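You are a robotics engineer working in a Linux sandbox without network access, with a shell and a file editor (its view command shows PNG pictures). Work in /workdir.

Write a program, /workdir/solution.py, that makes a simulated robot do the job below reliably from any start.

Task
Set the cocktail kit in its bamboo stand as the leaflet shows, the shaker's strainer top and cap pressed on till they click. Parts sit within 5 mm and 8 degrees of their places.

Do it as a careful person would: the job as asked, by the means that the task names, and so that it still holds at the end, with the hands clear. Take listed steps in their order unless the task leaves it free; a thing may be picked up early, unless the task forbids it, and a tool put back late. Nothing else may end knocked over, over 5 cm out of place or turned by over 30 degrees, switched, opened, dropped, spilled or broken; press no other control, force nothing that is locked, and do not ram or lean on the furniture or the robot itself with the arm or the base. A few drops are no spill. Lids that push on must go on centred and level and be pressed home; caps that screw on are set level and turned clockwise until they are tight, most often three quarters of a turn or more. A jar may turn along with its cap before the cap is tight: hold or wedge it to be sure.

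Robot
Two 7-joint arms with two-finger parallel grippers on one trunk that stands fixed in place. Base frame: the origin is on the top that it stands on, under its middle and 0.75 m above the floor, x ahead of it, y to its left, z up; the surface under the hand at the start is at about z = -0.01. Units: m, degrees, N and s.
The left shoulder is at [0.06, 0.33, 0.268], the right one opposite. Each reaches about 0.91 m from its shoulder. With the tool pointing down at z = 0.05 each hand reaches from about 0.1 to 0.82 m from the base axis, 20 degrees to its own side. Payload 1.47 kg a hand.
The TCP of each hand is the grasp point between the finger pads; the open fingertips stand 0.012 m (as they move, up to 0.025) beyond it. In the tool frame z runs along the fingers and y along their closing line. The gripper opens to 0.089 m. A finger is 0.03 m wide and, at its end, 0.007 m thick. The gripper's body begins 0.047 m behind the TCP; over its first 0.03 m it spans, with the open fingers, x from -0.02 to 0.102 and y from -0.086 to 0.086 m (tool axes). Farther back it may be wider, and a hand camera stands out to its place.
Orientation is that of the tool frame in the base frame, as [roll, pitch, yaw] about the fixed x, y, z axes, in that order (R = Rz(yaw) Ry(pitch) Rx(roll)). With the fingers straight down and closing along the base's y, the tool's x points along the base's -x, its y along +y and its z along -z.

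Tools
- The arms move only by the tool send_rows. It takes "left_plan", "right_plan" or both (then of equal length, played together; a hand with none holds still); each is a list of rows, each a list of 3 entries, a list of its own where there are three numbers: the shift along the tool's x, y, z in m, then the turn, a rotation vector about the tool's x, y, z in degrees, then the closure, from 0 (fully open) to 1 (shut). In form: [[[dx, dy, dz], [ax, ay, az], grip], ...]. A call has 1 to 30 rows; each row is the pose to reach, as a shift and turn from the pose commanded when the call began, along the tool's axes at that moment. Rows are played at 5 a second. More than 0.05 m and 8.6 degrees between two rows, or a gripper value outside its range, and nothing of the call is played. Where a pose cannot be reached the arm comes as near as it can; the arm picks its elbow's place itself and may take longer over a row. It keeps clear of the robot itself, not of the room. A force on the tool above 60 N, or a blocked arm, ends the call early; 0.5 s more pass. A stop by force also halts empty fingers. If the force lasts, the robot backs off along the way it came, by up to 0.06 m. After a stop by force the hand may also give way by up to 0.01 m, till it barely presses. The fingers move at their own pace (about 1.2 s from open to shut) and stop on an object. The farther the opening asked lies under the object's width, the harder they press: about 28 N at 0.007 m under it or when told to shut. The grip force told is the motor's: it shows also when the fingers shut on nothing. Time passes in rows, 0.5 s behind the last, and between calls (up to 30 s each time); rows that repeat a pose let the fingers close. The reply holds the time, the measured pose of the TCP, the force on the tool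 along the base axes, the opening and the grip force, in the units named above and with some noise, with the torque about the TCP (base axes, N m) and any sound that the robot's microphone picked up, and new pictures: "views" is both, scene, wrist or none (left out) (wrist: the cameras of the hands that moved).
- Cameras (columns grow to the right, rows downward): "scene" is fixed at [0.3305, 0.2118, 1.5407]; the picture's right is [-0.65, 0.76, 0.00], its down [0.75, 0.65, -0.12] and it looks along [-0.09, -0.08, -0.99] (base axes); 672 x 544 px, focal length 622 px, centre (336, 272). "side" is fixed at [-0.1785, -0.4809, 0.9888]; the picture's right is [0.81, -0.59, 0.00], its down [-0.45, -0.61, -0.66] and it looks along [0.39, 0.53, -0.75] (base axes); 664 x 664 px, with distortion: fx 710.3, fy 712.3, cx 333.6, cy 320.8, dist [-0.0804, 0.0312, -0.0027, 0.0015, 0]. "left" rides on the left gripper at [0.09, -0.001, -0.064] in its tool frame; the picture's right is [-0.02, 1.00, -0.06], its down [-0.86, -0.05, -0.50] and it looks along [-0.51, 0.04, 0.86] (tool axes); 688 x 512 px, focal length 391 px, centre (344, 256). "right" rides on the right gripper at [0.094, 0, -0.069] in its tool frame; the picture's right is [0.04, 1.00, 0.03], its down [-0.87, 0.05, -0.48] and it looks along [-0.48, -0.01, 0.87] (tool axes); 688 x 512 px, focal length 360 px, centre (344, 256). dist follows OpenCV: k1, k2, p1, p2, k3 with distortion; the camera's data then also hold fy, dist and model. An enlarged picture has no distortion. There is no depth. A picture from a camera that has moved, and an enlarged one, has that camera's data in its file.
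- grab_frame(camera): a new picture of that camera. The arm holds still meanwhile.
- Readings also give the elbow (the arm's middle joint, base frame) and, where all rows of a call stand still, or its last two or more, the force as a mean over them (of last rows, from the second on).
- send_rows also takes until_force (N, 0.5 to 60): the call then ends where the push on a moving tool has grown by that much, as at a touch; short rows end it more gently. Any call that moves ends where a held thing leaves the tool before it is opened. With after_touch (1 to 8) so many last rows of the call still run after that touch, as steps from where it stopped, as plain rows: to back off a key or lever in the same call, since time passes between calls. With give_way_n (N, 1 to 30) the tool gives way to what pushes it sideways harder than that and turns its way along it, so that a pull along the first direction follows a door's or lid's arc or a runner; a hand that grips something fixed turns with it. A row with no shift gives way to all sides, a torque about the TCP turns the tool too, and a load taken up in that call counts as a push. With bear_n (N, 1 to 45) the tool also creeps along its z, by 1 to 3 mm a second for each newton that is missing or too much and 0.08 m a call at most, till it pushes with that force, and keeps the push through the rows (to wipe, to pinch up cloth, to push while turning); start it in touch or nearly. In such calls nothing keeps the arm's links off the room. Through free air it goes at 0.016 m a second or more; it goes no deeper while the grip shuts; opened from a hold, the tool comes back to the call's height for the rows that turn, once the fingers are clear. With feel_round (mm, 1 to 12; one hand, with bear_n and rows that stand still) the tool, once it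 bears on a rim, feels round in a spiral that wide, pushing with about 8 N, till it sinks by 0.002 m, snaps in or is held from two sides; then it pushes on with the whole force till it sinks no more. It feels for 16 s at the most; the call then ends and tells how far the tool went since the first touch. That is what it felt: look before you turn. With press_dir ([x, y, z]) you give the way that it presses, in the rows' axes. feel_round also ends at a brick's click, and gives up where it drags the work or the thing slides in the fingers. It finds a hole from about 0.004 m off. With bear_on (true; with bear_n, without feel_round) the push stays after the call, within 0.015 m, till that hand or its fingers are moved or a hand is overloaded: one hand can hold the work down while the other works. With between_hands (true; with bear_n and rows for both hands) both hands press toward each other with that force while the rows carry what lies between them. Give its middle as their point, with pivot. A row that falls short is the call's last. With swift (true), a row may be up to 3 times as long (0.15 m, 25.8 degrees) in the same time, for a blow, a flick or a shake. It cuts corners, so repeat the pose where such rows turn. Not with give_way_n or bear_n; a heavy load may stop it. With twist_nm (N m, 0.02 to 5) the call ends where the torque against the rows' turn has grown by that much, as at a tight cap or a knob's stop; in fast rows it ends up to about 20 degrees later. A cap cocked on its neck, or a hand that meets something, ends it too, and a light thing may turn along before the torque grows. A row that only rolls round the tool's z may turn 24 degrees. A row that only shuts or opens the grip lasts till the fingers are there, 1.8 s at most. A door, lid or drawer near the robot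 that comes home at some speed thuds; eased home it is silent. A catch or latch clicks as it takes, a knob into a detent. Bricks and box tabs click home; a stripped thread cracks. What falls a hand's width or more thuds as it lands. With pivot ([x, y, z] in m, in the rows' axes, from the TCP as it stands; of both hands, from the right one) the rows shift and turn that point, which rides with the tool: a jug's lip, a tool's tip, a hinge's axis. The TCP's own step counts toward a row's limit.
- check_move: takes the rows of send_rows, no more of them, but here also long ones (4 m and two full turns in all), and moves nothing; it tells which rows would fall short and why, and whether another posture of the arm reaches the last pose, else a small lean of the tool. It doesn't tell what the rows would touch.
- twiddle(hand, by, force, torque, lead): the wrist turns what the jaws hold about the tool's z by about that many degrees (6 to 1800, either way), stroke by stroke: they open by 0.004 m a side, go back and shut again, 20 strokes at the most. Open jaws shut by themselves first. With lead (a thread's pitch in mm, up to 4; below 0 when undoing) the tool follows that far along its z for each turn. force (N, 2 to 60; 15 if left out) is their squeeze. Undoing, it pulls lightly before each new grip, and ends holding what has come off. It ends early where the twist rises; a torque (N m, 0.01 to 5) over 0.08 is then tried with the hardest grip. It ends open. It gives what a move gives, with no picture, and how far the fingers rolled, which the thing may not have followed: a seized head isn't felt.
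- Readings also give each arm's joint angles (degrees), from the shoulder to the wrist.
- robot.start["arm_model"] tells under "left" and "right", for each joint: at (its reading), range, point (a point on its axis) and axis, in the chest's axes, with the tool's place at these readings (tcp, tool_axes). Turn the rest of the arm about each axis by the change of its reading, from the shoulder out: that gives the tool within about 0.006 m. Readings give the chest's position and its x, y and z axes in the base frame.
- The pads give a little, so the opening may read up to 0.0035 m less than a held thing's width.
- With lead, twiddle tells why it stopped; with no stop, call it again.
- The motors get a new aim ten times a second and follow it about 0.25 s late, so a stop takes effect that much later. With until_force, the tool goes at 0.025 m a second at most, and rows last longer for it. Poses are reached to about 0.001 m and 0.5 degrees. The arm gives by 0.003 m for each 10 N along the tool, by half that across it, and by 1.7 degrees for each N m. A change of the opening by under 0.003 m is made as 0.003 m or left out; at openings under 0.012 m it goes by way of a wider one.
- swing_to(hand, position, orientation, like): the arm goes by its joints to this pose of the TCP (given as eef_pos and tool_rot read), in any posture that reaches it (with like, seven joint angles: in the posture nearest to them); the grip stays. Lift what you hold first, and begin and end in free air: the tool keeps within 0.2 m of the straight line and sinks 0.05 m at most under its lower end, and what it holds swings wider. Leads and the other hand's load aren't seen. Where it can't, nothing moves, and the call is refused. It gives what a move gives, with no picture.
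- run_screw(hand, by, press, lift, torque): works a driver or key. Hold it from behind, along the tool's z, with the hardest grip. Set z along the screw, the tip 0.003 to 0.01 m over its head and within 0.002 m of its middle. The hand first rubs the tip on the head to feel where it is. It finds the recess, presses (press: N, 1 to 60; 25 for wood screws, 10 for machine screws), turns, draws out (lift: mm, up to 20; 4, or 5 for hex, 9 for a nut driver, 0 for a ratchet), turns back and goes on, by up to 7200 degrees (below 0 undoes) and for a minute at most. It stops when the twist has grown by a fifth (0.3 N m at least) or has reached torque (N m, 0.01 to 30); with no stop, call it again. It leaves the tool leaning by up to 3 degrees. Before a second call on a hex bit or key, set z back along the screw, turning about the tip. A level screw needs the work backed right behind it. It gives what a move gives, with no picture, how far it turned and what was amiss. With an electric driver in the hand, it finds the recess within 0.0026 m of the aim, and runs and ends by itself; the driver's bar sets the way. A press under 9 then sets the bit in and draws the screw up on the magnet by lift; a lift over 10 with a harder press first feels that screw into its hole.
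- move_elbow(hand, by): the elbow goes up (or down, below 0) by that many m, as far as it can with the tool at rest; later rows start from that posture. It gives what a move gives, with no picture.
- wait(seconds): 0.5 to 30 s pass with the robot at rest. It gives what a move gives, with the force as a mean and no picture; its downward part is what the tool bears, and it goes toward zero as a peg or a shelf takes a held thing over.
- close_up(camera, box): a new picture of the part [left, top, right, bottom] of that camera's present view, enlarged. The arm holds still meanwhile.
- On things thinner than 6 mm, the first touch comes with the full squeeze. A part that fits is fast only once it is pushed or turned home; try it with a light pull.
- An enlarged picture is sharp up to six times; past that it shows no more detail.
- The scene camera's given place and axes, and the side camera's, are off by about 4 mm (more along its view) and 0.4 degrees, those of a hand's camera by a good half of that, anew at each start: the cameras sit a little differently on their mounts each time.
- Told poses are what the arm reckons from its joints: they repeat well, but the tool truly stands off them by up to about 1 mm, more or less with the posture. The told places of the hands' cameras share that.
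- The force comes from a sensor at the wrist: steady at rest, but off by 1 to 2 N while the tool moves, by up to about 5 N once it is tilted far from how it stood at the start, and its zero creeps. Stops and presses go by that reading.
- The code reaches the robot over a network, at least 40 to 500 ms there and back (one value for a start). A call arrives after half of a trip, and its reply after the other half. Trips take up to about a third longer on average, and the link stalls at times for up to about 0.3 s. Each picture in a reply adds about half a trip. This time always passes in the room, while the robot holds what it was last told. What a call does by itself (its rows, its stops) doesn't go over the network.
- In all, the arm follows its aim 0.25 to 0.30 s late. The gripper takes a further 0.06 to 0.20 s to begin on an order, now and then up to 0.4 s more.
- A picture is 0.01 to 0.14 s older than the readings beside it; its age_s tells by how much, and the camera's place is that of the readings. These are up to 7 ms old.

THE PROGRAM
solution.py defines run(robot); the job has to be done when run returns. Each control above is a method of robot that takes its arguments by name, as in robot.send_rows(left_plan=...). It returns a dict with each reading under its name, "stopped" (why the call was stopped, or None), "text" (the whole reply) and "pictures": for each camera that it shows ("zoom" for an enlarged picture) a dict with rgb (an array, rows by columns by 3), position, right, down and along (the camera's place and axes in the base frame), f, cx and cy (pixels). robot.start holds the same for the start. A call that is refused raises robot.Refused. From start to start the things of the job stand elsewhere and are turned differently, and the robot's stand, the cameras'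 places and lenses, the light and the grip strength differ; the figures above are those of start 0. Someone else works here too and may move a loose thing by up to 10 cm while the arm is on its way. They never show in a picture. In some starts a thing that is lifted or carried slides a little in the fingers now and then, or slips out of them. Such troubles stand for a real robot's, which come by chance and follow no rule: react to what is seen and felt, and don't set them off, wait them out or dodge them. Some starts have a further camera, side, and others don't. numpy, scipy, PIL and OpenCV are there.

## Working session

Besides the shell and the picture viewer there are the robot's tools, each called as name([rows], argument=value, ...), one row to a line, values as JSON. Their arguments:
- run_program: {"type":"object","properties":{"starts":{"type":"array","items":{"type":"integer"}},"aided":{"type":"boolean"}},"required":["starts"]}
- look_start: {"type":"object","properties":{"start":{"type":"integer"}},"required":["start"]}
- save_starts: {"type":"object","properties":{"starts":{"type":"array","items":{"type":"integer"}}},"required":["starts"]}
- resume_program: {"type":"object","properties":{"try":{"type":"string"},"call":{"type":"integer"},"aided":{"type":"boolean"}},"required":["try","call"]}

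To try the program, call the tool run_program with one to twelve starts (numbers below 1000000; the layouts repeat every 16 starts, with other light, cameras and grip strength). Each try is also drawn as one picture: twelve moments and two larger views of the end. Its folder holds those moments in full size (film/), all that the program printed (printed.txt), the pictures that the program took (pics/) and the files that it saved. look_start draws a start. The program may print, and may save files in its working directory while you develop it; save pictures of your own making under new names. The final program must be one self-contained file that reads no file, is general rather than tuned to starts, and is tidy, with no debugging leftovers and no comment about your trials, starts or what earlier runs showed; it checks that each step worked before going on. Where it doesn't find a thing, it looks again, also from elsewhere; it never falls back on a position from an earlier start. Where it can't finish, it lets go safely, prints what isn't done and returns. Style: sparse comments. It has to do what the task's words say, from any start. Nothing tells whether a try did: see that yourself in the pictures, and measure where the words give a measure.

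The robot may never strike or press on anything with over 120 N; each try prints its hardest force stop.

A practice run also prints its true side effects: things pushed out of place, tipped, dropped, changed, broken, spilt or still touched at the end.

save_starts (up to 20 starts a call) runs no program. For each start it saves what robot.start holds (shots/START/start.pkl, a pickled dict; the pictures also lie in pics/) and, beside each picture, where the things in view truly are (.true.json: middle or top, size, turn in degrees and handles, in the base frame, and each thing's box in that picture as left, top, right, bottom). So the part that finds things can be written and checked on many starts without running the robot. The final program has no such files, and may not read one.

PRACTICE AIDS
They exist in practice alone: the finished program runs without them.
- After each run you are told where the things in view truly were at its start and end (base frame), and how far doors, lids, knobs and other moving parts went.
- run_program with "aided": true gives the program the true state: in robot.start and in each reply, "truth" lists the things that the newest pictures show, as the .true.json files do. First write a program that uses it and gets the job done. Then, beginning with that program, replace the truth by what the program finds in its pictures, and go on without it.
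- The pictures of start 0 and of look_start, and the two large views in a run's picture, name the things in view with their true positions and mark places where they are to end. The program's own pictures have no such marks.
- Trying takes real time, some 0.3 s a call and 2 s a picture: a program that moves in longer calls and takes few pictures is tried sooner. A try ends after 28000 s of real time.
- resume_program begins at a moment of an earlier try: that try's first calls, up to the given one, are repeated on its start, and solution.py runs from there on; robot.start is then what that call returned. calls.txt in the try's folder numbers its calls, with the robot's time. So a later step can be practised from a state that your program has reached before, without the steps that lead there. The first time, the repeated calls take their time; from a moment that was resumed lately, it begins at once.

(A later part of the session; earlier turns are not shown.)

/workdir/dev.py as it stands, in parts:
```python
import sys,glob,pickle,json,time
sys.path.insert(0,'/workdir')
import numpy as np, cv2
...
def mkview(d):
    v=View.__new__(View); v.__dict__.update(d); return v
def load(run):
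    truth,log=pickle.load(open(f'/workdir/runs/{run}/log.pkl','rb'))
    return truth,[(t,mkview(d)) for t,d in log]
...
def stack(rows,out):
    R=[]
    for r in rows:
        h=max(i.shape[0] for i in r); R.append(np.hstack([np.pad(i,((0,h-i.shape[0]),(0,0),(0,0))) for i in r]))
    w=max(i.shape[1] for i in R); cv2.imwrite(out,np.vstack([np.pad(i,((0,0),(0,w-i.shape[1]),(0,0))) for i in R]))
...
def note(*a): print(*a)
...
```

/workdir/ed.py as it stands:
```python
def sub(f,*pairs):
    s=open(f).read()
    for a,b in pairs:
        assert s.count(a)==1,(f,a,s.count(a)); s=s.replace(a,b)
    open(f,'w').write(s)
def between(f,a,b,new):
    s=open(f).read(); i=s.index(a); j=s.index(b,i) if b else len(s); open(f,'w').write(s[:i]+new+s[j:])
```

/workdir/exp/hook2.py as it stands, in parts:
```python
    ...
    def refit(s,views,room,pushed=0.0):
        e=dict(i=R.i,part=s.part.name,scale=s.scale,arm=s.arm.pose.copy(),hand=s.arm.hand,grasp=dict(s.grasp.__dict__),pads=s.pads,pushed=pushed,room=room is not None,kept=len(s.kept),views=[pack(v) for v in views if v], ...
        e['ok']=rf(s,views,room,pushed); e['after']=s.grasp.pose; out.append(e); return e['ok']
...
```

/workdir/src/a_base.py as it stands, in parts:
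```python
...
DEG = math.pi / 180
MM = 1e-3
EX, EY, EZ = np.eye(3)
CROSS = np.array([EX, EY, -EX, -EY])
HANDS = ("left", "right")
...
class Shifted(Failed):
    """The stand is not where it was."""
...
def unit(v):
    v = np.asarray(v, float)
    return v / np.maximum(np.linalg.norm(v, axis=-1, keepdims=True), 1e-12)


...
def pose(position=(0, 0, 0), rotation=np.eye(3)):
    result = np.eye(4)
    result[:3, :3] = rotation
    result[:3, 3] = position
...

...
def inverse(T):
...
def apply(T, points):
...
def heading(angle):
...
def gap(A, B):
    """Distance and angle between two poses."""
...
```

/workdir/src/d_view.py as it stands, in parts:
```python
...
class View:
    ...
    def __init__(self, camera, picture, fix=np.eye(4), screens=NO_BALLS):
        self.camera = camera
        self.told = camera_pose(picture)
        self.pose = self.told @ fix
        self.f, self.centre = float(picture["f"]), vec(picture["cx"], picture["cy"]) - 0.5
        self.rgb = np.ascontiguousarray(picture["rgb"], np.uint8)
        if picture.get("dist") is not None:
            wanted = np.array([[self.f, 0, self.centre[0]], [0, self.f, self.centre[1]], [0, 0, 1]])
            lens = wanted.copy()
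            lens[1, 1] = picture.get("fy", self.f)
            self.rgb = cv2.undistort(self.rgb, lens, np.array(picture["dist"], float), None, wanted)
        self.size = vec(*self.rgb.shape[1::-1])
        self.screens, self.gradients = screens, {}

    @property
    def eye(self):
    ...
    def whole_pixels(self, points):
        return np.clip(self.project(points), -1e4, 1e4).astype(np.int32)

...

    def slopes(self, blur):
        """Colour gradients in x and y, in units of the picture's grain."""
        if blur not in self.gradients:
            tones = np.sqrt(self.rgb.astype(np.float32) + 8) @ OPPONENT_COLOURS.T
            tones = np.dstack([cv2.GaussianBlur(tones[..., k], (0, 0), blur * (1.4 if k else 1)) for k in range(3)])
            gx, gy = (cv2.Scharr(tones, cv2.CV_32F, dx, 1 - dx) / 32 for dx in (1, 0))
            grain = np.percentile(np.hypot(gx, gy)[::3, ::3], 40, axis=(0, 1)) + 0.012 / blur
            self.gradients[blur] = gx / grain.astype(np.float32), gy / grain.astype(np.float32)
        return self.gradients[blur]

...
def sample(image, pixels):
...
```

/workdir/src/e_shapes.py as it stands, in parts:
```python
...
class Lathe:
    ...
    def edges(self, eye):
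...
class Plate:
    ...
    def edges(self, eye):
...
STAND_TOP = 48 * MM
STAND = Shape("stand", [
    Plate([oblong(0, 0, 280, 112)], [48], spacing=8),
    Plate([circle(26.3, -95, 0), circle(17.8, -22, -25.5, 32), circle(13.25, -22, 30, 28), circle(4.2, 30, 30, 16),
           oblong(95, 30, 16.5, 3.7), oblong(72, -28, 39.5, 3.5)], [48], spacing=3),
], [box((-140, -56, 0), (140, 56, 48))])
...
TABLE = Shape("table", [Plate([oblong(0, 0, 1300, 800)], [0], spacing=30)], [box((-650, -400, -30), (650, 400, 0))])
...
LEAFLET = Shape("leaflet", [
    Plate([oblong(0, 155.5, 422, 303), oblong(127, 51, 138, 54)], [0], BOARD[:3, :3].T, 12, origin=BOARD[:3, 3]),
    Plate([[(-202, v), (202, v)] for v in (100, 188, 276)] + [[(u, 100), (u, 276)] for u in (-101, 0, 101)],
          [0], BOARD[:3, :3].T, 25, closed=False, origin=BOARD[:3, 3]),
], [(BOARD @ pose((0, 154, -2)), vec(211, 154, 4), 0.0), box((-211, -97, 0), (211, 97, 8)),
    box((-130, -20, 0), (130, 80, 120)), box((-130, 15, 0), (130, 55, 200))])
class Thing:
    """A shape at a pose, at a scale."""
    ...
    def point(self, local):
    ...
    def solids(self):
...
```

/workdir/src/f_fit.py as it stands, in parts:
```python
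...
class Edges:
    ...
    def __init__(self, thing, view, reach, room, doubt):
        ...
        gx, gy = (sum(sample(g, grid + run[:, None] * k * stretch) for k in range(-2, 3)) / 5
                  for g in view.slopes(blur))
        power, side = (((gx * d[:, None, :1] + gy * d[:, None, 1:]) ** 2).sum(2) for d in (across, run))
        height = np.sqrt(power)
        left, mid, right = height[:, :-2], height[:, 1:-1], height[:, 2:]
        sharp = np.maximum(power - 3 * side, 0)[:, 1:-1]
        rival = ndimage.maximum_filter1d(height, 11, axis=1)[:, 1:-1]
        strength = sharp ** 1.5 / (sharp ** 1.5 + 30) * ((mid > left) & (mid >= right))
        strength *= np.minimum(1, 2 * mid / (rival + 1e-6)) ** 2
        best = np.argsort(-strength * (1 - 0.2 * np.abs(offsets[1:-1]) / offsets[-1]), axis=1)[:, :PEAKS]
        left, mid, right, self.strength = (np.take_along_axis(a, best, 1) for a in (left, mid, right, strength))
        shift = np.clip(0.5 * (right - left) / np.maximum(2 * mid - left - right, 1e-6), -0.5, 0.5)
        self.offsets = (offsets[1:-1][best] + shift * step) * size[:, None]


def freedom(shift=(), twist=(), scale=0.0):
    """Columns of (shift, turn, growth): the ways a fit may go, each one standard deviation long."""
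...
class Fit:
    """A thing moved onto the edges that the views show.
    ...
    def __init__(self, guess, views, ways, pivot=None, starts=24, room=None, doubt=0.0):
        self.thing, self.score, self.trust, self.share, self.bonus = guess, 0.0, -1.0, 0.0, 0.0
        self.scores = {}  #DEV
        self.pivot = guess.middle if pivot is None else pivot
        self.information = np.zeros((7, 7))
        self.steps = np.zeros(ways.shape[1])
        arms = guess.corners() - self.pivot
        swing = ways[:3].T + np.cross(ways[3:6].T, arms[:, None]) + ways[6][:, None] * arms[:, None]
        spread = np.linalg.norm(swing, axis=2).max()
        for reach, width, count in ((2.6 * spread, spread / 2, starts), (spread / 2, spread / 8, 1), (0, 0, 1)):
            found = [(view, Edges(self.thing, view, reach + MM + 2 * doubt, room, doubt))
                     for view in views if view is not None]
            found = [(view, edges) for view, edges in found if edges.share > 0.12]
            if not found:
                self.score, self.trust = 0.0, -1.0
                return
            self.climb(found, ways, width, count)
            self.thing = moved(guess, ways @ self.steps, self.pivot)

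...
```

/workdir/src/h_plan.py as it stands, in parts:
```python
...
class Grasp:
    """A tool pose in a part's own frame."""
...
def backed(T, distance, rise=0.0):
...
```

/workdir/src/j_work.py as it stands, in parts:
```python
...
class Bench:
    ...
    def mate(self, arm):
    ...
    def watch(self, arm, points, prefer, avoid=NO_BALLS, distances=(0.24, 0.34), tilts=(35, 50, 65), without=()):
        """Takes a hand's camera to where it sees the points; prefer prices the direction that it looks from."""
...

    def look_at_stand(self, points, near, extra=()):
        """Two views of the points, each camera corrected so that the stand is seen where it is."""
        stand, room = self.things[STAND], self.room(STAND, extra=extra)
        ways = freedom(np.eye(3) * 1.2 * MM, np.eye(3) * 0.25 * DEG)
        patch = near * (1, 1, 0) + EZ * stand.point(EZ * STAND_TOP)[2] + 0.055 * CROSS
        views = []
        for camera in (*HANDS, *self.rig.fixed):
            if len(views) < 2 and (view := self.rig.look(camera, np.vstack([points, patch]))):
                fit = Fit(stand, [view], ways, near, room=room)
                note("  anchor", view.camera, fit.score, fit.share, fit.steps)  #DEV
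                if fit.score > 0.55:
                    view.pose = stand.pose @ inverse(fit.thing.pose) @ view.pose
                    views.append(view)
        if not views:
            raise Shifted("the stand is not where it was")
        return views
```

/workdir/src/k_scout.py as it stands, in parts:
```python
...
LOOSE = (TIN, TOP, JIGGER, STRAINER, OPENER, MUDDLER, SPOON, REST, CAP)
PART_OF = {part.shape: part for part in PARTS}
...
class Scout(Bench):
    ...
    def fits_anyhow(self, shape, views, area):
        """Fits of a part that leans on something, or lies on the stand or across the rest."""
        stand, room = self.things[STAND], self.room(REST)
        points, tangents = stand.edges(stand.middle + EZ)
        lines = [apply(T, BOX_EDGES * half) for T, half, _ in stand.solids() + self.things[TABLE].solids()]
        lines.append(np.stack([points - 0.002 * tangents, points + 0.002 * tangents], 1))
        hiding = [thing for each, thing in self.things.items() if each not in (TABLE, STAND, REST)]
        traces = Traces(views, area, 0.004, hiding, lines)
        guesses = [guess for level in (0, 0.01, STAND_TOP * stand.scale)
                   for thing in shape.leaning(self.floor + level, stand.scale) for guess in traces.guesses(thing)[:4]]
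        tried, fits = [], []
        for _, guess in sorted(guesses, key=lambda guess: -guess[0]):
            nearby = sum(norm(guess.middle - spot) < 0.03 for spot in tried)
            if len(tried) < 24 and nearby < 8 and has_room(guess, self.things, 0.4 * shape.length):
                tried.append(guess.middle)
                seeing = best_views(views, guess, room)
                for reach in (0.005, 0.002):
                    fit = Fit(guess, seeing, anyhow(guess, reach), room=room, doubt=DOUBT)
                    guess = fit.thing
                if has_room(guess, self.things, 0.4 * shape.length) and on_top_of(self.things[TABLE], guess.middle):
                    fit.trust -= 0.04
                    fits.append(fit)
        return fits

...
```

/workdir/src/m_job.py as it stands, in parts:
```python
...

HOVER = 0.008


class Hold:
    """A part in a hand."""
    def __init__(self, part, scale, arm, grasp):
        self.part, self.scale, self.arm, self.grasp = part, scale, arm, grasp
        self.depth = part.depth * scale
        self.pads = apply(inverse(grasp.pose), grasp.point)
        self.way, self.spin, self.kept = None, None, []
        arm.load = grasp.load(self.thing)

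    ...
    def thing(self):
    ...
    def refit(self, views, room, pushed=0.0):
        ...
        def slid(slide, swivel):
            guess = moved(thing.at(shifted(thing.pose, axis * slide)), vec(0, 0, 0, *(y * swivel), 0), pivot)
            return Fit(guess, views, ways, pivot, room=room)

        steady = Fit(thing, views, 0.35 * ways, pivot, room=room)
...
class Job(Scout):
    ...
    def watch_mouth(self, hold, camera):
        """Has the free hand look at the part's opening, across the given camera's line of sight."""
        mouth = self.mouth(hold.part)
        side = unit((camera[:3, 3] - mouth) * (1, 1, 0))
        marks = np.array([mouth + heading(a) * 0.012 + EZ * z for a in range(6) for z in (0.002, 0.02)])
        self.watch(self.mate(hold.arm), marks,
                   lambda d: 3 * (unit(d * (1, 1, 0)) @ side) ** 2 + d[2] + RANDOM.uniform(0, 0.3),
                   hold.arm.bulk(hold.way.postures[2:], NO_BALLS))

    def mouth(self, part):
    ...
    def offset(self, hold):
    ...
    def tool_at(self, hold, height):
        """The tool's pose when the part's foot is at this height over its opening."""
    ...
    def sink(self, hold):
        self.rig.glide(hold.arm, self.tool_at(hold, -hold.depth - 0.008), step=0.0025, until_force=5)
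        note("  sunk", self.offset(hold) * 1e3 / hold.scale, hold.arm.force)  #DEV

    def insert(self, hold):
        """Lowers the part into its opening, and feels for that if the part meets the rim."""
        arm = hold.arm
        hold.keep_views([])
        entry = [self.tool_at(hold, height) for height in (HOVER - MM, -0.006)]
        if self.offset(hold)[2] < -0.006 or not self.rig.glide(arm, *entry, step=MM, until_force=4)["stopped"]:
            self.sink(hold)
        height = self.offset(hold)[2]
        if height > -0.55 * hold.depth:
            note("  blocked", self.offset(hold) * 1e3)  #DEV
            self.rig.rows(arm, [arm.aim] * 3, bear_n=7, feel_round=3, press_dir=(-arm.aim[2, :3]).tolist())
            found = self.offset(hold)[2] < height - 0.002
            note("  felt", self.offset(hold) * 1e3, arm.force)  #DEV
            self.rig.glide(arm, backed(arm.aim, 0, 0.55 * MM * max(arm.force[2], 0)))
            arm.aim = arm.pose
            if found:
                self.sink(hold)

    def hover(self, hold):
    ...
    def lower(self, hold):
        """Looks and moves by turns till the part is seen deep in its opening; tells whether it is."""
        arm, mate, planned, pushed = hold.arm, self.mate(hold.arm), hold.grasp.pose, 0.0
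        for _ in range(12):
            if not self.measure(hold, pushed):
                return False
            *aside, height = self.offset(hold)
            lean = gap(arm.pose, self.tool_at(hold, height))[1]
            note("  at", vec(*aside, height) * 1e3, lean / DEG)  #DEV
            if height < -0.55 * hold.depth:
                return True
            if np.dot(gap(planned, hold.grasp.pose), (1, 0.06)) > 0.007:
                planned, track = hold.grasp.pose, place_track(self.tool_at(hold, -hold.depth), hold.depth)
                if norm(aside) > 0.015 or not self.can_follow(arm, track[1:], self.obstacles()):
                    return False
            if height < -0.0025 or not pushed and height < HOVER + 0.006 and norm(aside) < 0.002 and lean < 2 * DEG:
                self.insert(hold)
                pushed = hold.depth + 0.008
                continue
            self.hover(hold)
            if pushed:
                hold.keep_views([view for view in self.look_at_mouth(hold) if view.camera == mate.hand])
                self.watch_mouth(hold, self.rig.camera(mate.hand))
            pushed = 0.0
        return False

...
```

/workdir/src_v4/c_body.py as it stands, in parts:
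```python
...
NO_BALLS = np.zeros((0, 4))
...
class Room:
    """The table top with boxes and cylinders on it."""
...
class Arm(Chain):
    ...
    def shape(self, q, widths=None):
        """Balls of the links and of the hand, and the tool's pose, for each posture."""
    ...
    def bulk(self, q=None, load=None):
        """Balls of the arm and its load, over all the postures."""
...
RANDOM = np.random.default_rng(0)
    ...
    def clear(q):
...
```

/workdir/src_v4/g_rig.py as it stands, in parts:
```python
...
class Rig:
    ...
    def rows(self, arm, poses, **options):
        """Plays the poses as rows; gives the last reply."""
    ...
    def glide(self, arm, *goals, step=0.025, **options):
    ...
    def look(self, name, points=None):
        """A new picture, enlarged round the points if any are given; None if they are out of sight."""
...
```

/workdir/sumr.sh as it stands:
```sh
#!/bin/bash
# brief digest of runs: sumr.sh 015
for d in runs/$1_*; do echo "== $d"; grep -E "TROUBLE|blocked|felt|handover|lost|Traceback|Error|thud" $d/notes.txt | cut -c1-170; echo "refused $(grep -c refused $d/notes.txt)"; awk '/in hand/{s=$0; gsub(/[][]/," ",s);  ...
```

```bash
cd /workdir && cat /tmp/h1.txt | grep start; cat > /tmp/e18.py <<'E'
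import sys; sys.path.insert(0,'/workdir')
from ed import *
sub('src/d_view.py',
("        self.screens, self.gradients = screens, {}\n","        self.screens, self.gradients = screens, {}\n        self.heeded = np.ones(self.rgb.shape[:2], np.uint8)\n"),
("-1e4, 1e4).astype(np.int32)","-1e4, 1e4).round().astype(np.int32)"),
('''    def slopes(self, blur):''','''    def ignore(self, thing):
        """Keeps later fits off the edges of a thing whose place is known."""
        cv2.polylines(self.heeded, list(self.whole_pixels(thing.dashes(self.eye))), False, 0, 2)

    def slopes(self, blur):'''))
sub('src/f_fit.py',
("        strength *= np.minimum(1, 2 * mid / (rival + 1e-6)) ** 2\n","        strength *= np.minimum(1, 2 * mid / (rival + 1e-6)) ** 2 * sample(view.heeded, grid[:, 1:-1])\n"))
open('src/e_shapes.py','a').write('''
    def dashes(self, eye):
        points, tangents = self.edges(eye)
        return np.stack([points - 0.002 * tangents, points + 0.002 * tangents], 1)
''')
sub('src/k_scout.py',
("        points, tangents = stand.edges(stand.middle + EZ)\n",""),
("lines.append(np.stack([points - 0.002 * tangents, points + 0.002 * tangents], 1))","lines.append(stand.dashes(stand.middle + EZ))"))
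sub('dev.py',("v.__dict__.update(d); return v","v.__dict__.update(d); v.gradients={}; v.heeded=np.ones(v.rgb.shape[:2],np.uint8); return v"))
E
python3 /tmp/e18.py
cat >> dev.py <<'E'
def refits(pat='*',only='',k=0,n=1):
    by={s.name:s for s in (STAND,TABLE,LEAFLET,*LOOSE)}
    for f in sorted(glob.glob(f'/workdir/cases/refit_{pat}.pkl'))[k::n]:
        for e in pickle.load(open(f,'rb')):
            if only not in e['part']: continue
            for v in e['views']: v['rgb']=cv2.imdecode(v['rgb'],1)
            e['views']=[mkview(v) for v in e['views']]; e['run']=f[-7:-4]
            e['things']={by[n]:Thing(by[n],p,s) for n,(p,s) in e['things'].items()}
            e['room']=Room(0,[s for k_,t in e['things'].items() if k_ is not TABLE for s in t.solids()]) if e['room'] else None
            def hold(e=e):
                g=Grasp.__new__(Grasp); g.__dict__.update(e['grasp']); a=type('A',(),{})(); a.pose=e['arm']; a.hand=e['hand']
                h=Hold(PART_OF[by[e['part']]],e['scale'],a,g); h.pads=e['pads']; return h
            e['hold']=hold
            yield e
E
cat > exp/t21.py <<'E'
# margin of the best slid hypothesis over the steady one, without and with the stand's edges masked
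from dev import *
import dev
dev.note=lambda *a:None
bf=dev.best_fit; log=[]
def best_fit(fits):
    if len(fits)<20:
        st=fits[0]; far=[f for f in fits[1:] if gap(f.thing.pose,st.thing.pose)[0]>0.003]
        if far:
            b=max(far,key=lambda f:f.trust); log.append((b.trust-st.trust,apply(inverse(st.thing.pose),b.thing.pose[:3,3])[2]*1e3))
    return bf(fits)
dev.best_fit=best_fit
for e in refits('*',sys.argv[1],int(sys.argv[2]),2):
    if not e['room']: continue
    r=[]
    for m in (0,1):
        if m:
            for v in e['views']: v.ignore(e['things'][STAND])
        log.clear(); h=e['hold'](); h.refit(e['views'],e['room'],e['pushed']); r.append(log[0] if log else (-1,0))
    if max(r)[0]>float(sys.argv[3]): print(e['run'],e['i'],e['part'][-5:],'P' if e['pushed'] else '','%.2f(%d) %.2f(%d)'%(*r[0],*r[1]),end=' | ',flush=True)
E
./py exp/t21.py '' 0 -0.02 > /tmp/o1.txt & ./py exp/t21.py '' 1 -0.02; wait; cat /tmp/o1.txt
```

```text
021_start129 49
021_start127 29
021_start125 26
021_start123 29
020_start116 24
020_start117 26
117 156 r cap  0.48(-4) 0.48(-4) | 117 274 spoon  0.02(-10) 0.03(-3) | 117 326 ainer  0.16(-4) 0.16(-4) | 117 329 ainer  0.01(0) -0.03(0) | 117 333 ainer P 0.05(0) 0.16(0) | 117 375 pener P 0.00(4) 0.01(6) | 120 276 ainer  0.08(3) 0.11(3) | 120 279 ainer  -0.16(-11) 0.00(0) | 120 285 ainer P 0.08(0) 0.03(0) | 120 322 pener  -0.02(-5) -0.04(6) | 120 326 pener P 0.03(30) 0.05(42) | 122 186 igger P 0.52(4) 0.56(4) | 122 253 spoon  -0.01(3) 0.00(3) | 122 260 spoon P 0.03(-3) 0.01(-3) | 124 236 spoon  0.02(6) 0.03(6) | 124 239 spoon  0.01(-9) -0.05(-3) | 126 234 spoon  0.06(-6) 0.09(-6) | 126 238 spoon  -0.01(4) 0.00(4) | 126 242 spoon P 0.02(5) 0.02(5) | 128 266 spoon P 0.06(-10) 0.05(-4) | 128 362 pener  0.30(-5) 0.29(-5) | 116 210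 spoon  0.03(-5) 0.04(5) | 116 214 spoon  0.01(-8) 0.01(3) | 119 206 ddler P -0.03(-3) 0.00(-3) | 119 267 spoon P 0.01(-5) 0.01(-4) | 119 315 ainer  -0.02(-6) -0.02(-6) | 119 318 ainer  -0.03(-9) 0.00(-3) | 119 324 ainer P -0.03(-6) -0.02(11) | 119 332 ainer  0.11(0) 0.17(0) | 119 364 pener  0.01(5) 0.01(5) | 119 367 pener  -0.01(-12) -0.00(5) | 119 378 pener  0.01(-8) 0.01(-8) | 119 384 pener  0.05(-13) 0.01(7) | 119 470 pener  0.26(0) -0.11(5) | 119 477 pener P 0.00(-5) 0.01(-5) | 121 269 spoon  0.00(-11) -0.00(-11) | 121 276 spoon P 0.00(-13) -0.02(-7) | 123 240 spoon P 0.03(-5) 0.03(-5) | 123 277 ainer  0.10(0) 0.13(0) | 123 285 ainer P 0.04(-1) 0.07(-1) | 123 326 pener  0.06(-5) -0.03(3) | 123 329 pener  0.06(-2) 0.03(-2) | 123 333 pener P -0.13(-13) 0.03(-5) | 125 287 ainer  -0.00(0) -0.02(0) | 125 291 ainer P 0.03(0) 0.15(0) | 125 332 pener P -0.00(4) 0.00(5) | 127 136 r cap  0.00(-12) 0.00(-12) | 127 143 r cap  0.00(-12) 0.00(-12) | 127 149 r cap  0.00(-12) 0.00(-12) | 127 155 r cap  0.00(-12) 0.00(-12) | 127 261 ddler  0.40(0) 0.40(0) | 127 292 spoon  0.03(-12) -0.00(-5) | 127 296 spoon  0.03(-10) -0.01(-4) | 127 303 spoon P 0.05(4) 0.04(4) | 127 364 ainer  0.05(-13) 0.04(-13) | 129 243 spoon  0.07(-8) -0.00(-5) | 129 247 spoon P 0.14(45) 0.12(18) | 129 306 spoon  0.18(5) 0.10(5) | 129 309 spoon  0.07(7) 0.07(7) | 129 312 spoon  0.02(-4) 0.01(-4) | 129 316 spoon P 0.00(3) -0.02(3) | 129 352 ainer  -0.02(5) -0.03(5) | 129 387 pener  -0.02(-5) -0.09(6) | 129 396 pener  0.03(-4) -0.01(-3) | 129 399 pener  0.02(-5) 0.00(-3) | 129 402 pener  0.00(-5) -0.03(3) | 129 405 pener  -0.01(-5) -0.03(3) | 129 408 pener  0.01(-5) 0.00(4) | 129 411 pener  0.06(-4) -0.01(-12) | 129 414 pener  0.02(-6) 0.01(-5) | 129 420 pener  0.12(5) 0.13(6) | 129 423 pener  0.09(-4) 0.02(-13)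 | bash:  7501 Killed                     ./py exp/t21.py '' 0 -0.02 > /tmp/o1.txt
```

```bash
cd /workdir && cat > /tmp/e19.py <<'E'
import sys; sys.path.insert(0,'/workdir')
from ed import *
between('src/j_work.py','    def look_at_stand(',None,'''    def look_at_stand(self, points, near, extra=()):
        """Views of the points; a camera with the stand in sight is corrected so that it shows it where it is."""
        stand, room = self.things[STAND], self.room(STAND, extra=extra)
        ways = freedom(np.eye(3) * 1.2 * MM, np.eye(3) * 0.25 * DEG)
        patch = near * (1, 1, 0) + EZ * stand.point(EZ * STAND_TOP)[2] + 0.055 * CROSS
        corrected, plain, amiss = [], [], False
        for camera in (*HANDS, *self.rig.fixed):
            if len(corrected) < 2 and (view := self.rig.look(camera, np.vstack([points, patch]))):
                fit = Fit(stand, [view], ways, near, room=room)
                note("  anchor", view.camera, fit.score, fit.share, fit.steps)  #DEV
                if fit.score > 0.55:
                    view.pose = stand.pose @ inverse(fit.thing.pose) @ view.pose
                    view.ignore(stand)
                    corrected.append(view)
                elif fit.share:
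                    amiss = True
                elif camera in HANDS:
                    plain.append(view)
        if amiss and not corrected:
            raise Shifted("the stand is not where it was")
        return corrected + plain
''')
sub('src/f_fit.py',("                self.score, self.trust = 0.0, -1.0\n","                self.score, self.trust, self.share = 0.0, -1.0, 0.0\n"))
sub('src/m_job.py',
('''            return Fit(guess, views, ways, pivot, room=room)
''','''            result = Fit(guess, views, ways, pivot, room=room)
            result.bonus = -1.5 * abs(slide)
            return result
'''),
('''        mouth = self.mouth(hold.part)
        side = unit((camera[:3, 3] - mouth) * (1, 1, 0))
        marks = np.array([mouth + heading(a) * 0.012 + EZ * z for a in range(6) for z in (0.002, 0.02)])
        self.watch(self.mate(hold.arm), marks,
                   lambda d: 3 * (unit(d * (1, 1, 0)) @ side) ** 2 + d[2] + RANDOM.uniform(0, 0.3),
                   hold.arm.bulk(hold.way.postures[2:], NO_BALLS))
''','''        mouth, face = self.mouth(hold.part), self.things[STAND].pose[:3, 1]
        side = unit((camera[:3, 3] - mouth) * (1, 1, 0))
        marks = np.array([mouth + heading(a) * 0.012 + EZ * z for a in range(6) for z in (0.002, 0.02)])

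        def price(direction):
            edge_on = not hold.part.shape.turned and abs(direction @ face) < 0.25
            return 3 * (unit(direction * (1, 1, 0)) @ side) ** 2 + direction[2] + 2 * edge_on + RANDOM.uniform(0, 0.3)

        self.watch(self.mate(hold.arm), marks, price, hold.arm.bulk(hold.way.postures[2:], NO_BALLS))
'''),
('''        self.rig.glide(hold.arm, self.tool_at(hold, -hold.depth - 0.008), step=0.0025, until_force=5)
        note("  sunk", self.offset(hold) * 1e3 / hold.scale, hold.arm.force)  #DEV
''','''        """Lowers the part till it touches; tells whether it did."""
        reply = self.rig.glide(hold.arm, self.tool_at(hold, -hold.depth - OVERRUN), step=0.0025, until_force=5)
        note("  sunk", self.offset(hold) * 1e3 / hold.scale, hold.arm.force)  #DEV
        return bool(reply["stopped"])
'''),
("HOVER = 0.008\n","HOVER = 0.008\nOVERRUN = 0.011\n"),
("        self.depth = part.depth * scale\n","        self.depth = part.depth * scale\n        self.well_in = -0.55 * self.depth\n"),
('''        """Lowers the part into its opening, and feels for that if the part meets the rim."""
        arm = hold.arm
''','''        """Lowers the part, and feels for the opening if it meets the rim; tells whether it went straight home."""
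        arm, touched = hold.arm, False
'''),
('''            self.sink(hold)
        height = self.offset(hold)[2]
        if height > -0.55 * hold.depth:
            note("  blocked", self.offset(hold) * 1e3)  #DEV
            self.rig.rows(arm, [arm.aim] * 3, bear_n=7, feel_round=3, press_dir=(-arm.aim[2, :3]).tolist())
            found = self.offset(hold)[2] < height - 0.002
            note("  felt", self.offset(hold) * 1e3, arm.force)  #DEV
            self.rig.glide(arm, backed(arm.aim, 0, 0.55 * MM * max(arm.force[2], 0)))
            arm.aim = arm.pose
            if found:
                self.sink(hold)
''','''            touched = self.sink(hold)
        height = self.offset(hold)[2]
        if height < hold.well_in:
            return touched and abs(height + hold.depth) < 0.2 * hold.depth
        note("  blocked", self.offset(hold) * 1e3)  #DEV
        self.rig.rows(arm, [arm.aim] * 3, bear_n=7, feel_round=3, press_dir=(-arm.aim[2, :3]).tolist())
        found = self.offset(hold)[2] < height - 0.002
        note("  felt", self.offset(hold) * 1e3, arm.force)  #DEV
        self.rig.glide(arm, backed(arm.aim, 0, 0.55 * MM * max(arm.force[2], 0)))
        arm.aim = arm.pose
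        if found:
            self.sink(hold)
        return False
'''),
('''till the part is seen deep in its opening''','''till the part is well in its opening'''),
("        for _ in range(12):\n            if not self.measure","        for look in range(12):\n            if not self.measure"),
("            if height < -0.55 * hold.depth:\n","            if height < hold.well_in:\n"),
('''                self.insert(hold)
                pushed = hold.depth + 0.008
''','''                if self.insert(hold):
                    return True
                pushed = hold.depth + OVERRUN
'''),
("            if pushed:\n                hold.keep_views","            if pushed or look == 3:\n                hold.keep_views"))
E
python3 /tmp/e19.py; python3 build.py dev exp/e5.py; grep -h "sunk" runs/02[01]*/notes.txt | sed 's/.*sunk \[//; s/\].*//' | awk '{printf "%.0f\n",$3}' | sort -n | uniq -c | awk '{printf "%s:%s ",$2,$1}'
```

```text
2454 lines
-46:1 -45:1 -43:1 -39:1 -38:23 -37:30 -30:2 -29:12 -16:1 -14:8 -13:11 -12:7 -11:2 -8:2 -7:12 -5:1 -1:1 
```

run_program(starts=[130,131,132,133,134,135,136,137])

```text
start 130: the program ran to its end; ended at 561 s after 317 calls; force stops 0; side effects: none; picture: runs/022_start130/film.png
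truly, at the start (base frame, m): bamboo stand middle [0.242, 0.102, 0.02], turned -4.0 degrees; shaker tin middle [0.262, -0.084, 0.046], turned -52.0 degrees; copper jigger middle [0.222, 0.399, 0.038], turned -90.0 degrees; muddler middle [0.433, -0.184, 0.019], turned -84.0 degrees; bar spoon middle [0.449, -0.231, 0.013], turned -84.0 degrees; cocktail strainer middle [0.458, -0.289, 0.016], turned -87.0 degrees; flat bottle opener middle [0.473, -0.381, 0.012], turned -90.0 degrees; strainer top middle [0.206, 0.283, 0.021], turned 108.0 degrees; shaker cap middle [0.287, 0.293, 0.008], turned -2.0 degrees; tool rest middle [0.454, -0.279, 0.008], turned -84.0 degrees; leaflet middle [0.58, 0.261, 0.132], turned -84.0 degrees
truly, at the end (base frame, m): bamboo stand middle [0.243, 0.101, 0.02], turned -5.0 degrees; shaker tin middle [0.155, 0.107, 0.063], turned -14.0 degrees; copper jigger middle [0.22, 0.079, 0.07], turned -26.0 degrees; muddler middle [0.225, 0.13, 0.091], turned 92.0 degrees; bar spoon middle [0.272, 0.123, 0.105], turned -5.0 degrees; cocktail strainer middle [0.333, 0.115, 0.08], turned -5.0 degrees; flat bottle opener middle [0.308, 0.067, 0.086], turned -5.0 degrees; strainer top middle [0.155, 0.107, 0.129], turned 97.0 degrees; shaker cap middle [0.155, 0.107, 0.151], turned 107.0 degrees
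The kit is set.

start 131: the program ran to its end; ended at 525 s after 326 calls; force stops 0; side effects: none; picture: runs/022_start131/film.png
truly, at the start (base frame, m): bamboo stand middle [0.416, -0.028, 0.023], turned -153.0 degrees; shaker tin middle [0.463, -0.229, 0.051], turned 92.0 degrees; copper jigger middle [0.554, -0.142, 0.042], turned 40.0 degrees; muddler middle [0.258, 0.034, 0.022], turned 98.0 degrees; bar spoon middle [0.238, 0.082, 0.016], turned 98.0 degrees; cocktail strainer middle [0.221, 0.158, 0.019], turned 97.0 degrees; flat bottle opener middle [0.215, 0.236, 0.014], turned 103.0 degrees; strainer top middle [0.205, -0.146, 0.025], turned -142.0 degrees; shaker cap middle [0.346, -0.321, 0.011], turned -109.0 degrees; tool rest middle [0.232, 0.132, 0.011], turned 98.0 degrees; leaflet middle [0.324, -0.575, 0.142], turned 134.0 degrees
truly, at the end (base frame, m): bamboo stand middle [0.416, -0.028, 0.023], turned -153.0 degrees; shaker tin middle [0.498, 0.014, 0.068], turned 96.0 degrees; copper jigger middle [0.423, 0.003, 0.075], turned 23.0 degrees; muddler middle [0.449, -0.044, 0.097], turned 12.0 degrees; bar spoon middle [0.404, -0.068, 0.112], turned -153.0 degrees; cocktail strainer middle [0.344, -0.09, 0.086], turned -153.0 degrees; flat bottle opener middle [0.342, -0.036, 0.092], turned -152.0 degrees; strainer top middle [0.498, 0.014, 0.136], turned -93.0 degrees; shaker cap middle [0.498, 0.014, 0.159], turned 8.0 degrees
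The kit is set.

start 132: the program ran to its end; ended at 610 s after 343 calls; force stops 0; side effects: none; picture: runs/022_start132/film.png
truly, at the start (base frame, m): bamboo stand middle [0.252, 0.083, 0.023], turned -9.0 degrees; shaker tin middle [0.436, 0.3, 0.051], turned -96.0 degrees; copper jigger middle [0.344, 0.296, 0.042], turned -43.0 degrees; muddler middle [0.326, -0.159, 0.022], turned -128.0 degrees; bar spoon middle [0.304, -0.206, 0.015], turned -128.0 degrees; cocktail strainer middle [0.26, -0.261, 0.019], turned -128.0 degrees; flat bottle opener middle [0.208, -0.318, 0.014], turned -142.0 degrees; strainer top middle [0.287, 0.431, 0.025], turned -69.0 degrees; shaker cap middle [0.23, 0.227, 0.011], turned -51.0 degrees; leaflet middle [0.628, 0.29, 0.14], turned -96.0 degrees; tool rest middle [0.272, -0.246, 0.01], turned -128.0 degrees
truly, at the end (base frame, m): bamboo stand middle [0.252, 0.083, 0.023], turned -9.0 degrees; shaker tin middle [0.159, 0.096, 0.068], turned -107.0 degrees; copper jigger middle [0.227, 0.062, 0.076], turned -7.0 degrees; muddler middle [0.235, 0.115, 0.097], turned 88.0 degrees; bar spoon middle [0.285, 0.105, 0.113], turned -9.0 degrees; cocktail strainer middle [0.347, 0.091, 0.087], turned -9.0 degrees; flat bottle opener middle [0.318, 0.045, 0.092], turned -9.0 degrees; strainer top middle [0.159, 0.096, 0.137], turned -125.0 degrees; shaker cap middle [0.159, 0.096, 0.161], turned 27.0 degrees
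The bottle opener: it slipped out of the fingers.
The kit is set.

start 133: the program ran to its end; ended at 710 s after 401 calls; force stops 0; side effects: none; picture: runs/022_start133/film.png
truly, at the start (base frame, m): bamboo stand middle [0.23, 0.118, 0.018], turned 178.0 degrees; shaker tin middle [0.469, 0.121, 0.047], turned 119.0 degrees; copper jigger middle [0.574, 0.193, 0.039], turned -85.0 degrees; muddler middle [0.282, -0.088, 0.017], turned -102.0 degrees; bar spoon middle [0.283, -0.143, 0.01], turned -102.0 degrees; cocktail strainer middle [0.257, -0.218, 0.014], turned -87.0 degrees; flat bottle opener middle [0.246, -0.307, 0.009], turned -119.0 degrees; strainer top middle [0.221, 0.324, 0.02], turned -126.0 degrees; shaker cap middle [0.317, 0.285, 0.005], turned -27.0 degrees; tool rest middle [0.271, -0.196, 0.005], turned -102.0 degrees; leaflet middle [0.658, 0.439, 0.117], turned -92.0 degrees
truly, at the end (base frame, m): bamboo stand middle [0.23, 0.118, 0.018], turned 178.0 degrees; shaker tin middle [0.329, 0.116, 0.066], turned 117.0 degrees; copper jigger middle [0.254, 0.144, 0.074], turned -85.0 degrees; muddler middle [0.252, 0.086, 0.097], turned -18.0 degrees; bar spoon middle [0.195, 0.088, 0.113], turned 178.0 degrees; cocktail strainer middle [0.131, 0.098, 0.086], turned 178.0 degrees; flat bottle opener middle [0.155, 0.153, 0.092], turned 178.0 degrees; strainer top middle [0.329, 0.116, 0.139], turned -82.0 degrees; shaker cap middle [0.329, 0.116, 0.164], turned -98.0 degrees
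The kit is set.

start 134: the program ran to its end; ended at 572 s after 346 calls; force stops 0; side effects: none; picture: runs/022_start134/film.png
truly, at the start (base frame, m): bamboo stand middle [0.227, -0.027, 0.014], turned 60.0 degrees; shaker tin middle [0.404, 0.106, 0.042], turned 42.0 degrees; copper jigger middle [0.298, 0.222, 0.034], turned 172.0 degrees; muddler middle [0.252, -0.256, 0.014], turned -68.0 degrees; bar spoon middle [0.282, -0.298, 0.007], turned -68.0 degrees; cocktail strainer middle [0.306, -0.356, 0.011], turned -73.0 degrees; flat bottle opener middle [0.35, -0.434, 0.006], turned -73.0 degrees; strainer top middle [0.112, 0.204, 0.016], turned 75.0 degrees; shaker cap middle [0.367, 0.325, 0.003], turned -96.0 degrees; leaflet middle [0.596, 0.251, 0.131], turned -94.0 degrees; tool rest middle [0.3, -0.344, 0.002], turned -68.0 degrees
truly, at the end (base frame, m): bamboo stand middle [0.227, -0.027, 0.014], turned 60.0 degrees; shaker tin middle [0.182, -0.106, 0.059], turned -35.0 degrees; copper jigger middle [0.237, -0.058, 0.066], turned 142.0 degrees; muddler middle [0.192, -0.032, 0.087], turned -135.0 degrees; bar spoon middle [0.22, 0.011, 0.102], turned 60.0 degrees; cocktail strainer middle [0.253, 0.064, 0.077], turned 60.0 degrees; flat bottle opener middle [0.285, 0.018, 0.082], turned 59.0 degrees; strainer top middle [0.182, -0.106, 0.126], turned 45.0 degrees; shaker cap middle [0.182, -0.106, 0.149], turned 123.0 degrees
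The shaker cap: it is not where it was.
The kit is set.

start 135: the program ran to its end; ended at 787 s after 438 calls; force stops 0; side effects: none; picture: runs/022_start135/film.png
truly, at the start (base frame, m): bamboo stand middle [0.301, -0.007, 0.017], turned -45.0 degrees; shaker tin middle [0.22, 0.42, 0.044], turned -33.0 degrees; copper jigger middle [0.194, 0.278, 0.036], turned 5.0 degrees; muddler middle [0.229, -0.189, 0.016], turned -69.0 degrees; bar spoon middle [0.257, -0.23, 0.01], turned -69.0 degrees; cocktail strainer middle [0.282, -0.297, 0.014], turned -84.0 degrees; flat bottle opener middle [0.299, -0.367, 0.009], turned -83.0 degrees; strainer top middle [0.356, 0.334, 0.019], turned -17.0 degrees; shaker cap middle [0.243, 0.188, 0.006], turned 179.0 degrees; leaflet middle [0.624, 0.232, 0.131], turned -91.0 degrees; tool rest middle [0.273, -0.276, 0.005], turned -69.0 degrees
truly, at the end (base frame, m): bamboo stand middle [0.301, -0.007, 0.017], turned -45.0 degrees; shaker tin middle [0.239, 0.057, 0.061], turned -34.0 degrees; copper jigger middle [0.269, -0.008, 0.068], turned 174.0 degrees; muddler middle [0.306, 0.028, 0.088], turned 119.0 degrees; bar spoon middle [0.339, -0.009, 0.103], turned -45.0 degrees; cocktail strainer middle [0.379, -0.055, 0.078], turned -45.0 degrees; flat bottle opener middle [0.33, -0.073, 0.084], turned -45.0 degrees; strainer top middle [0.239, 0.057, 0.127], turned -62.0 degrees; shaker cap middle [0.239, 0.057, 0.149], turned -159.0 degrees
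The jigger: it slipped out of the fingers.
The bar spoon: it slipped out of the fingers.
The cocktail strainer: it slipped out of the fingers.
The kit is set.

start 136: the program ran to its end; ended at 663 s after 396 calls; force stops 0; side effects: none; picture: runs/022_start136/film.png
truly, at the start (base frame, m): bamboo stand middle [0.139, -0.142, 0.015], turned -175.0 degrees; shaker tin middle [0.395, -0.211, 0.042], turned -178.0 degrees; copper jigger middle [0.255, 0.047, 0.034], turned 173.0 degrees; muddler middle [0.366, -0.345, 0.014], turned -73.0 degrees; bar spoon middle [0.392, -0.389, 0.008], turned -73.0 degrees; cocktail strainer middle [0.397, -0.454, 0.011], turned -82.0 degrees; flat bottle opener middle [0.443, -0.536, 0.007], turned -87.0 degrees; strainer top middle [0.108, 0.088, 0.017], turned 159.0 degrees; shaker cap middle [0.25, 0.264, 0.004], turned -47.0 degrees; leaflet middle [0.51, 0.12, 0.135], turned -85.0 degrees; tool rest middle [0.405, -0.436, 0.003], turned -73.0 degrees
truly, at the end (base frame, m): bamboo stand middle [0.139, -0.142, 0.015], turned -175.0 degrees; shaker tin middle [0.228, -0.134, 0.059], turned -146.0 degrees; copper jigger middle [0.157, -0.116, 0.066], turned 162.0 degrees; muddler middle [0.162, -0.168, 0.087], turned 124.0 degrees; bar spoon middle [0.113, -0.17, 0.101], turned -175.0 degrees; cocktail strainer middle [0.052, -0.172, 0.076], turned -175.0 degrees; flat bottle opener middle [0.069, -0.123, 0.082], turned 6.0 degrees; strainer top middle [0.228, -0.134, 0.125], turned 142.0 degrees; shaker cap middle [0.228, -0.134, 0.148], turned 160.0 degrees
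The kit is set.

start 137: the program ran to its end; ended at 667 s after 427 calls; force stops 0; side effects: none; picture: runs/022_start137/film.png
truly, at the start (base frame, m): bamboo stand middle [0.255, -0.062, 0.02], turned 23.0 degrees; shaker tin middle [0.305, 0.364, 0.047], turned -83.0 degrees; copper jigger middle [0.507, 0.268, 0.039], turned -133.0 degrees; muddler middle [0.354, -0.218, 0.019], turned -84.0 degrees; bar spoon middle [0.369, -0.273, 0.012], turned -75.0 degrees; cocktail strainer middle [0.378, -0.325, 0.016], turned -84.0 degrees; flat bottle opener middle [0.38, -0.417, 0.011], turned -79.0 degrees; strainer top middle [0.267, 0.081, 0.022], turned -104.0 degrees; shaker cap middle [0.09, 0.229, 0.008], turned -134.0 degrees; leaflet middle [0.634, 0.233, 0.124], turned -93.0 degrees; tool rest middle [0.377, -0.317, 0.007], turned -84.0 degrees
truly, at the end (base frame, m): bamboo stand middle [0.255, -0.062, 0.02], turned 23.0 degrees; shaker tin middle [0.17, -0.099, 0.065], turned -104.0 degrees; copper jigger middle [0.246, -0.093, 0.072], turned 151.0 degrees; muddler middle [0.223, -0.044, 0.094], turned -150.0 degrees; bar spoon middle [0.272, -0.027, 0.109], turned 24.0 degrees; cocktail strainer middle [0.331, -0.005, 0.083], turned 23.0 degrees; flat bottle opener middle [0.33, -0.059, 0.089], turned 23.0 degrees; strainer top middle [0.17, -0.099, 0.133], turned 168.0 degrees; shaker cap middle [0.17, -0.099, 0.157], turned -21.0 degrees
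The kit is set.
```

```bash
cd /workdir; ./sumr.sh 022 | cut -c1-120 | grep -v thud
```

```text
== runs/022_start130
[288 505]   blocked [ 0.7  -0.1   0.35]
[289 525]   felt [  0.44  -0.78 -36.54] [-0.9  2.4  6.1]
refused 0
== runs/022_start131
[293 469]   blocked [-0.03 -0.64  0.08]
[294 476]   felt [ -0.83  -0.14 -36.85] [ 0.1 -0.8  1.2]
refused 0
== runs/022_start132
[280 492] TROUBLE bottle opener it slipped out of the fingers
refused 2
[220 384]   in hand [0.88 0.41 0.87] [ 0.12  4.19 -2.54] 0.2439
== runs/022_start133
[249 411] handover 1.738
[297 486]   blocked [-0.68 -0.18  1.  ]
[298 503]   felt [ 0.   -2.39 -0.25] [-1.6 -0.4  7.6]
[318 530] handover 2.2
[352 595]   blocked [-0.96 -0.92  0.48]
[353 612]   felt [ 0.89 -3.09  0.39] [-1.4  0.   6.3]
[362 626]   blocked [-1.01 -1.92  0.91]
[363 643]   felt [ 0.43 -0.81  0.22] [2.  0.4 5.7]
[372 661]   blocked [0.99 0.43 0.64]
[373 670]   felt [  1.18  -1.19 -39.13] [0.1 0.2 0.1]
refused 1
[279 465]   in hand [0.81 0.59] [ 0.41 -0.14  0.01] 3.581
[303 505]   in hand [0.52 0.84 0.72] [ 0.03 -2.86  1.64] 5.915
== runs/022_start134
[124 210] TROUBLE shaker cap it is not where it was
refused 1
== runs/022_start135
[160 263] TROUBLE jigger it slipped out of the fingers
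[244 406] TROUBLE bar spoon it slipped out of the fingers
[261 427] handover 4.322
[313 543] handover 2.311
[323 566] TROUBLE cocktail strainer it slipped out of the fingers
[344 596] handover 2.093
[379 676]   blocked [0.9  0.51 1.03]
[380 696]   felt [  0.01  -0.42 -34.27] [ 0.4 -1.2  6.4]
refused 0
[361 640]   in hand [0.53 0.82] [ 0.3   1.92 -1.03] 6.774
[378 671]   in hand [0.73 0.72] [ 0.61 -0.15  3.95] 0.7727
[407 739]   in hand [0.77 0.78] [ 0.02 -0.22 -3.93] 2.369
== runs/022_start136
[242 409] handover 5.262
[286 488]   blocked [-0.08  0.26  1.6 ]
[287 495]   felt [ -1.62   2.3  -34.33] [-1.2 -0.3  0.2]
[296 503] handover 2.077
[333 581]   blocked [-0.59 -0.06  0.67]
[334 588]   felt [  0.33  -0.11 -34.91] [-0.8 -0.1  0.3]
refused 16
[188 316]   in hand [0.76] [ 0.33  0.02 -2.99] 0.5191
[315 545]   in hand [0.75 0.82] [ 0.54  1.01 -0.4 ] 3.894
== runs/022_start137
[165 270]   blocked [ 0.28 -0.25  0.54]
[166 287]   felt [ 1.23 -1.6  -1.05] [-2.9 -1.3  8.4]
[177 300]   blocked [ 0.69 -0.35  0.32]
[178 317]   felt [ 0.95 -1.24 -2.77] [-2.1 -1.8  6.9]
[193 342]   blocked [ 0.52 -0.5   0.74]
[194 359]   felt [-2.07 -3.23 -0.96] [ 6.3 -0.7  6.5]
refused 13
[169 288]   in hand [0.78 0.64] [-0.11  0.17  2.01] 3.904
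[182 319]   in hand [0.73 0.81] [-1.24  1.08  3.19] 8.158
```

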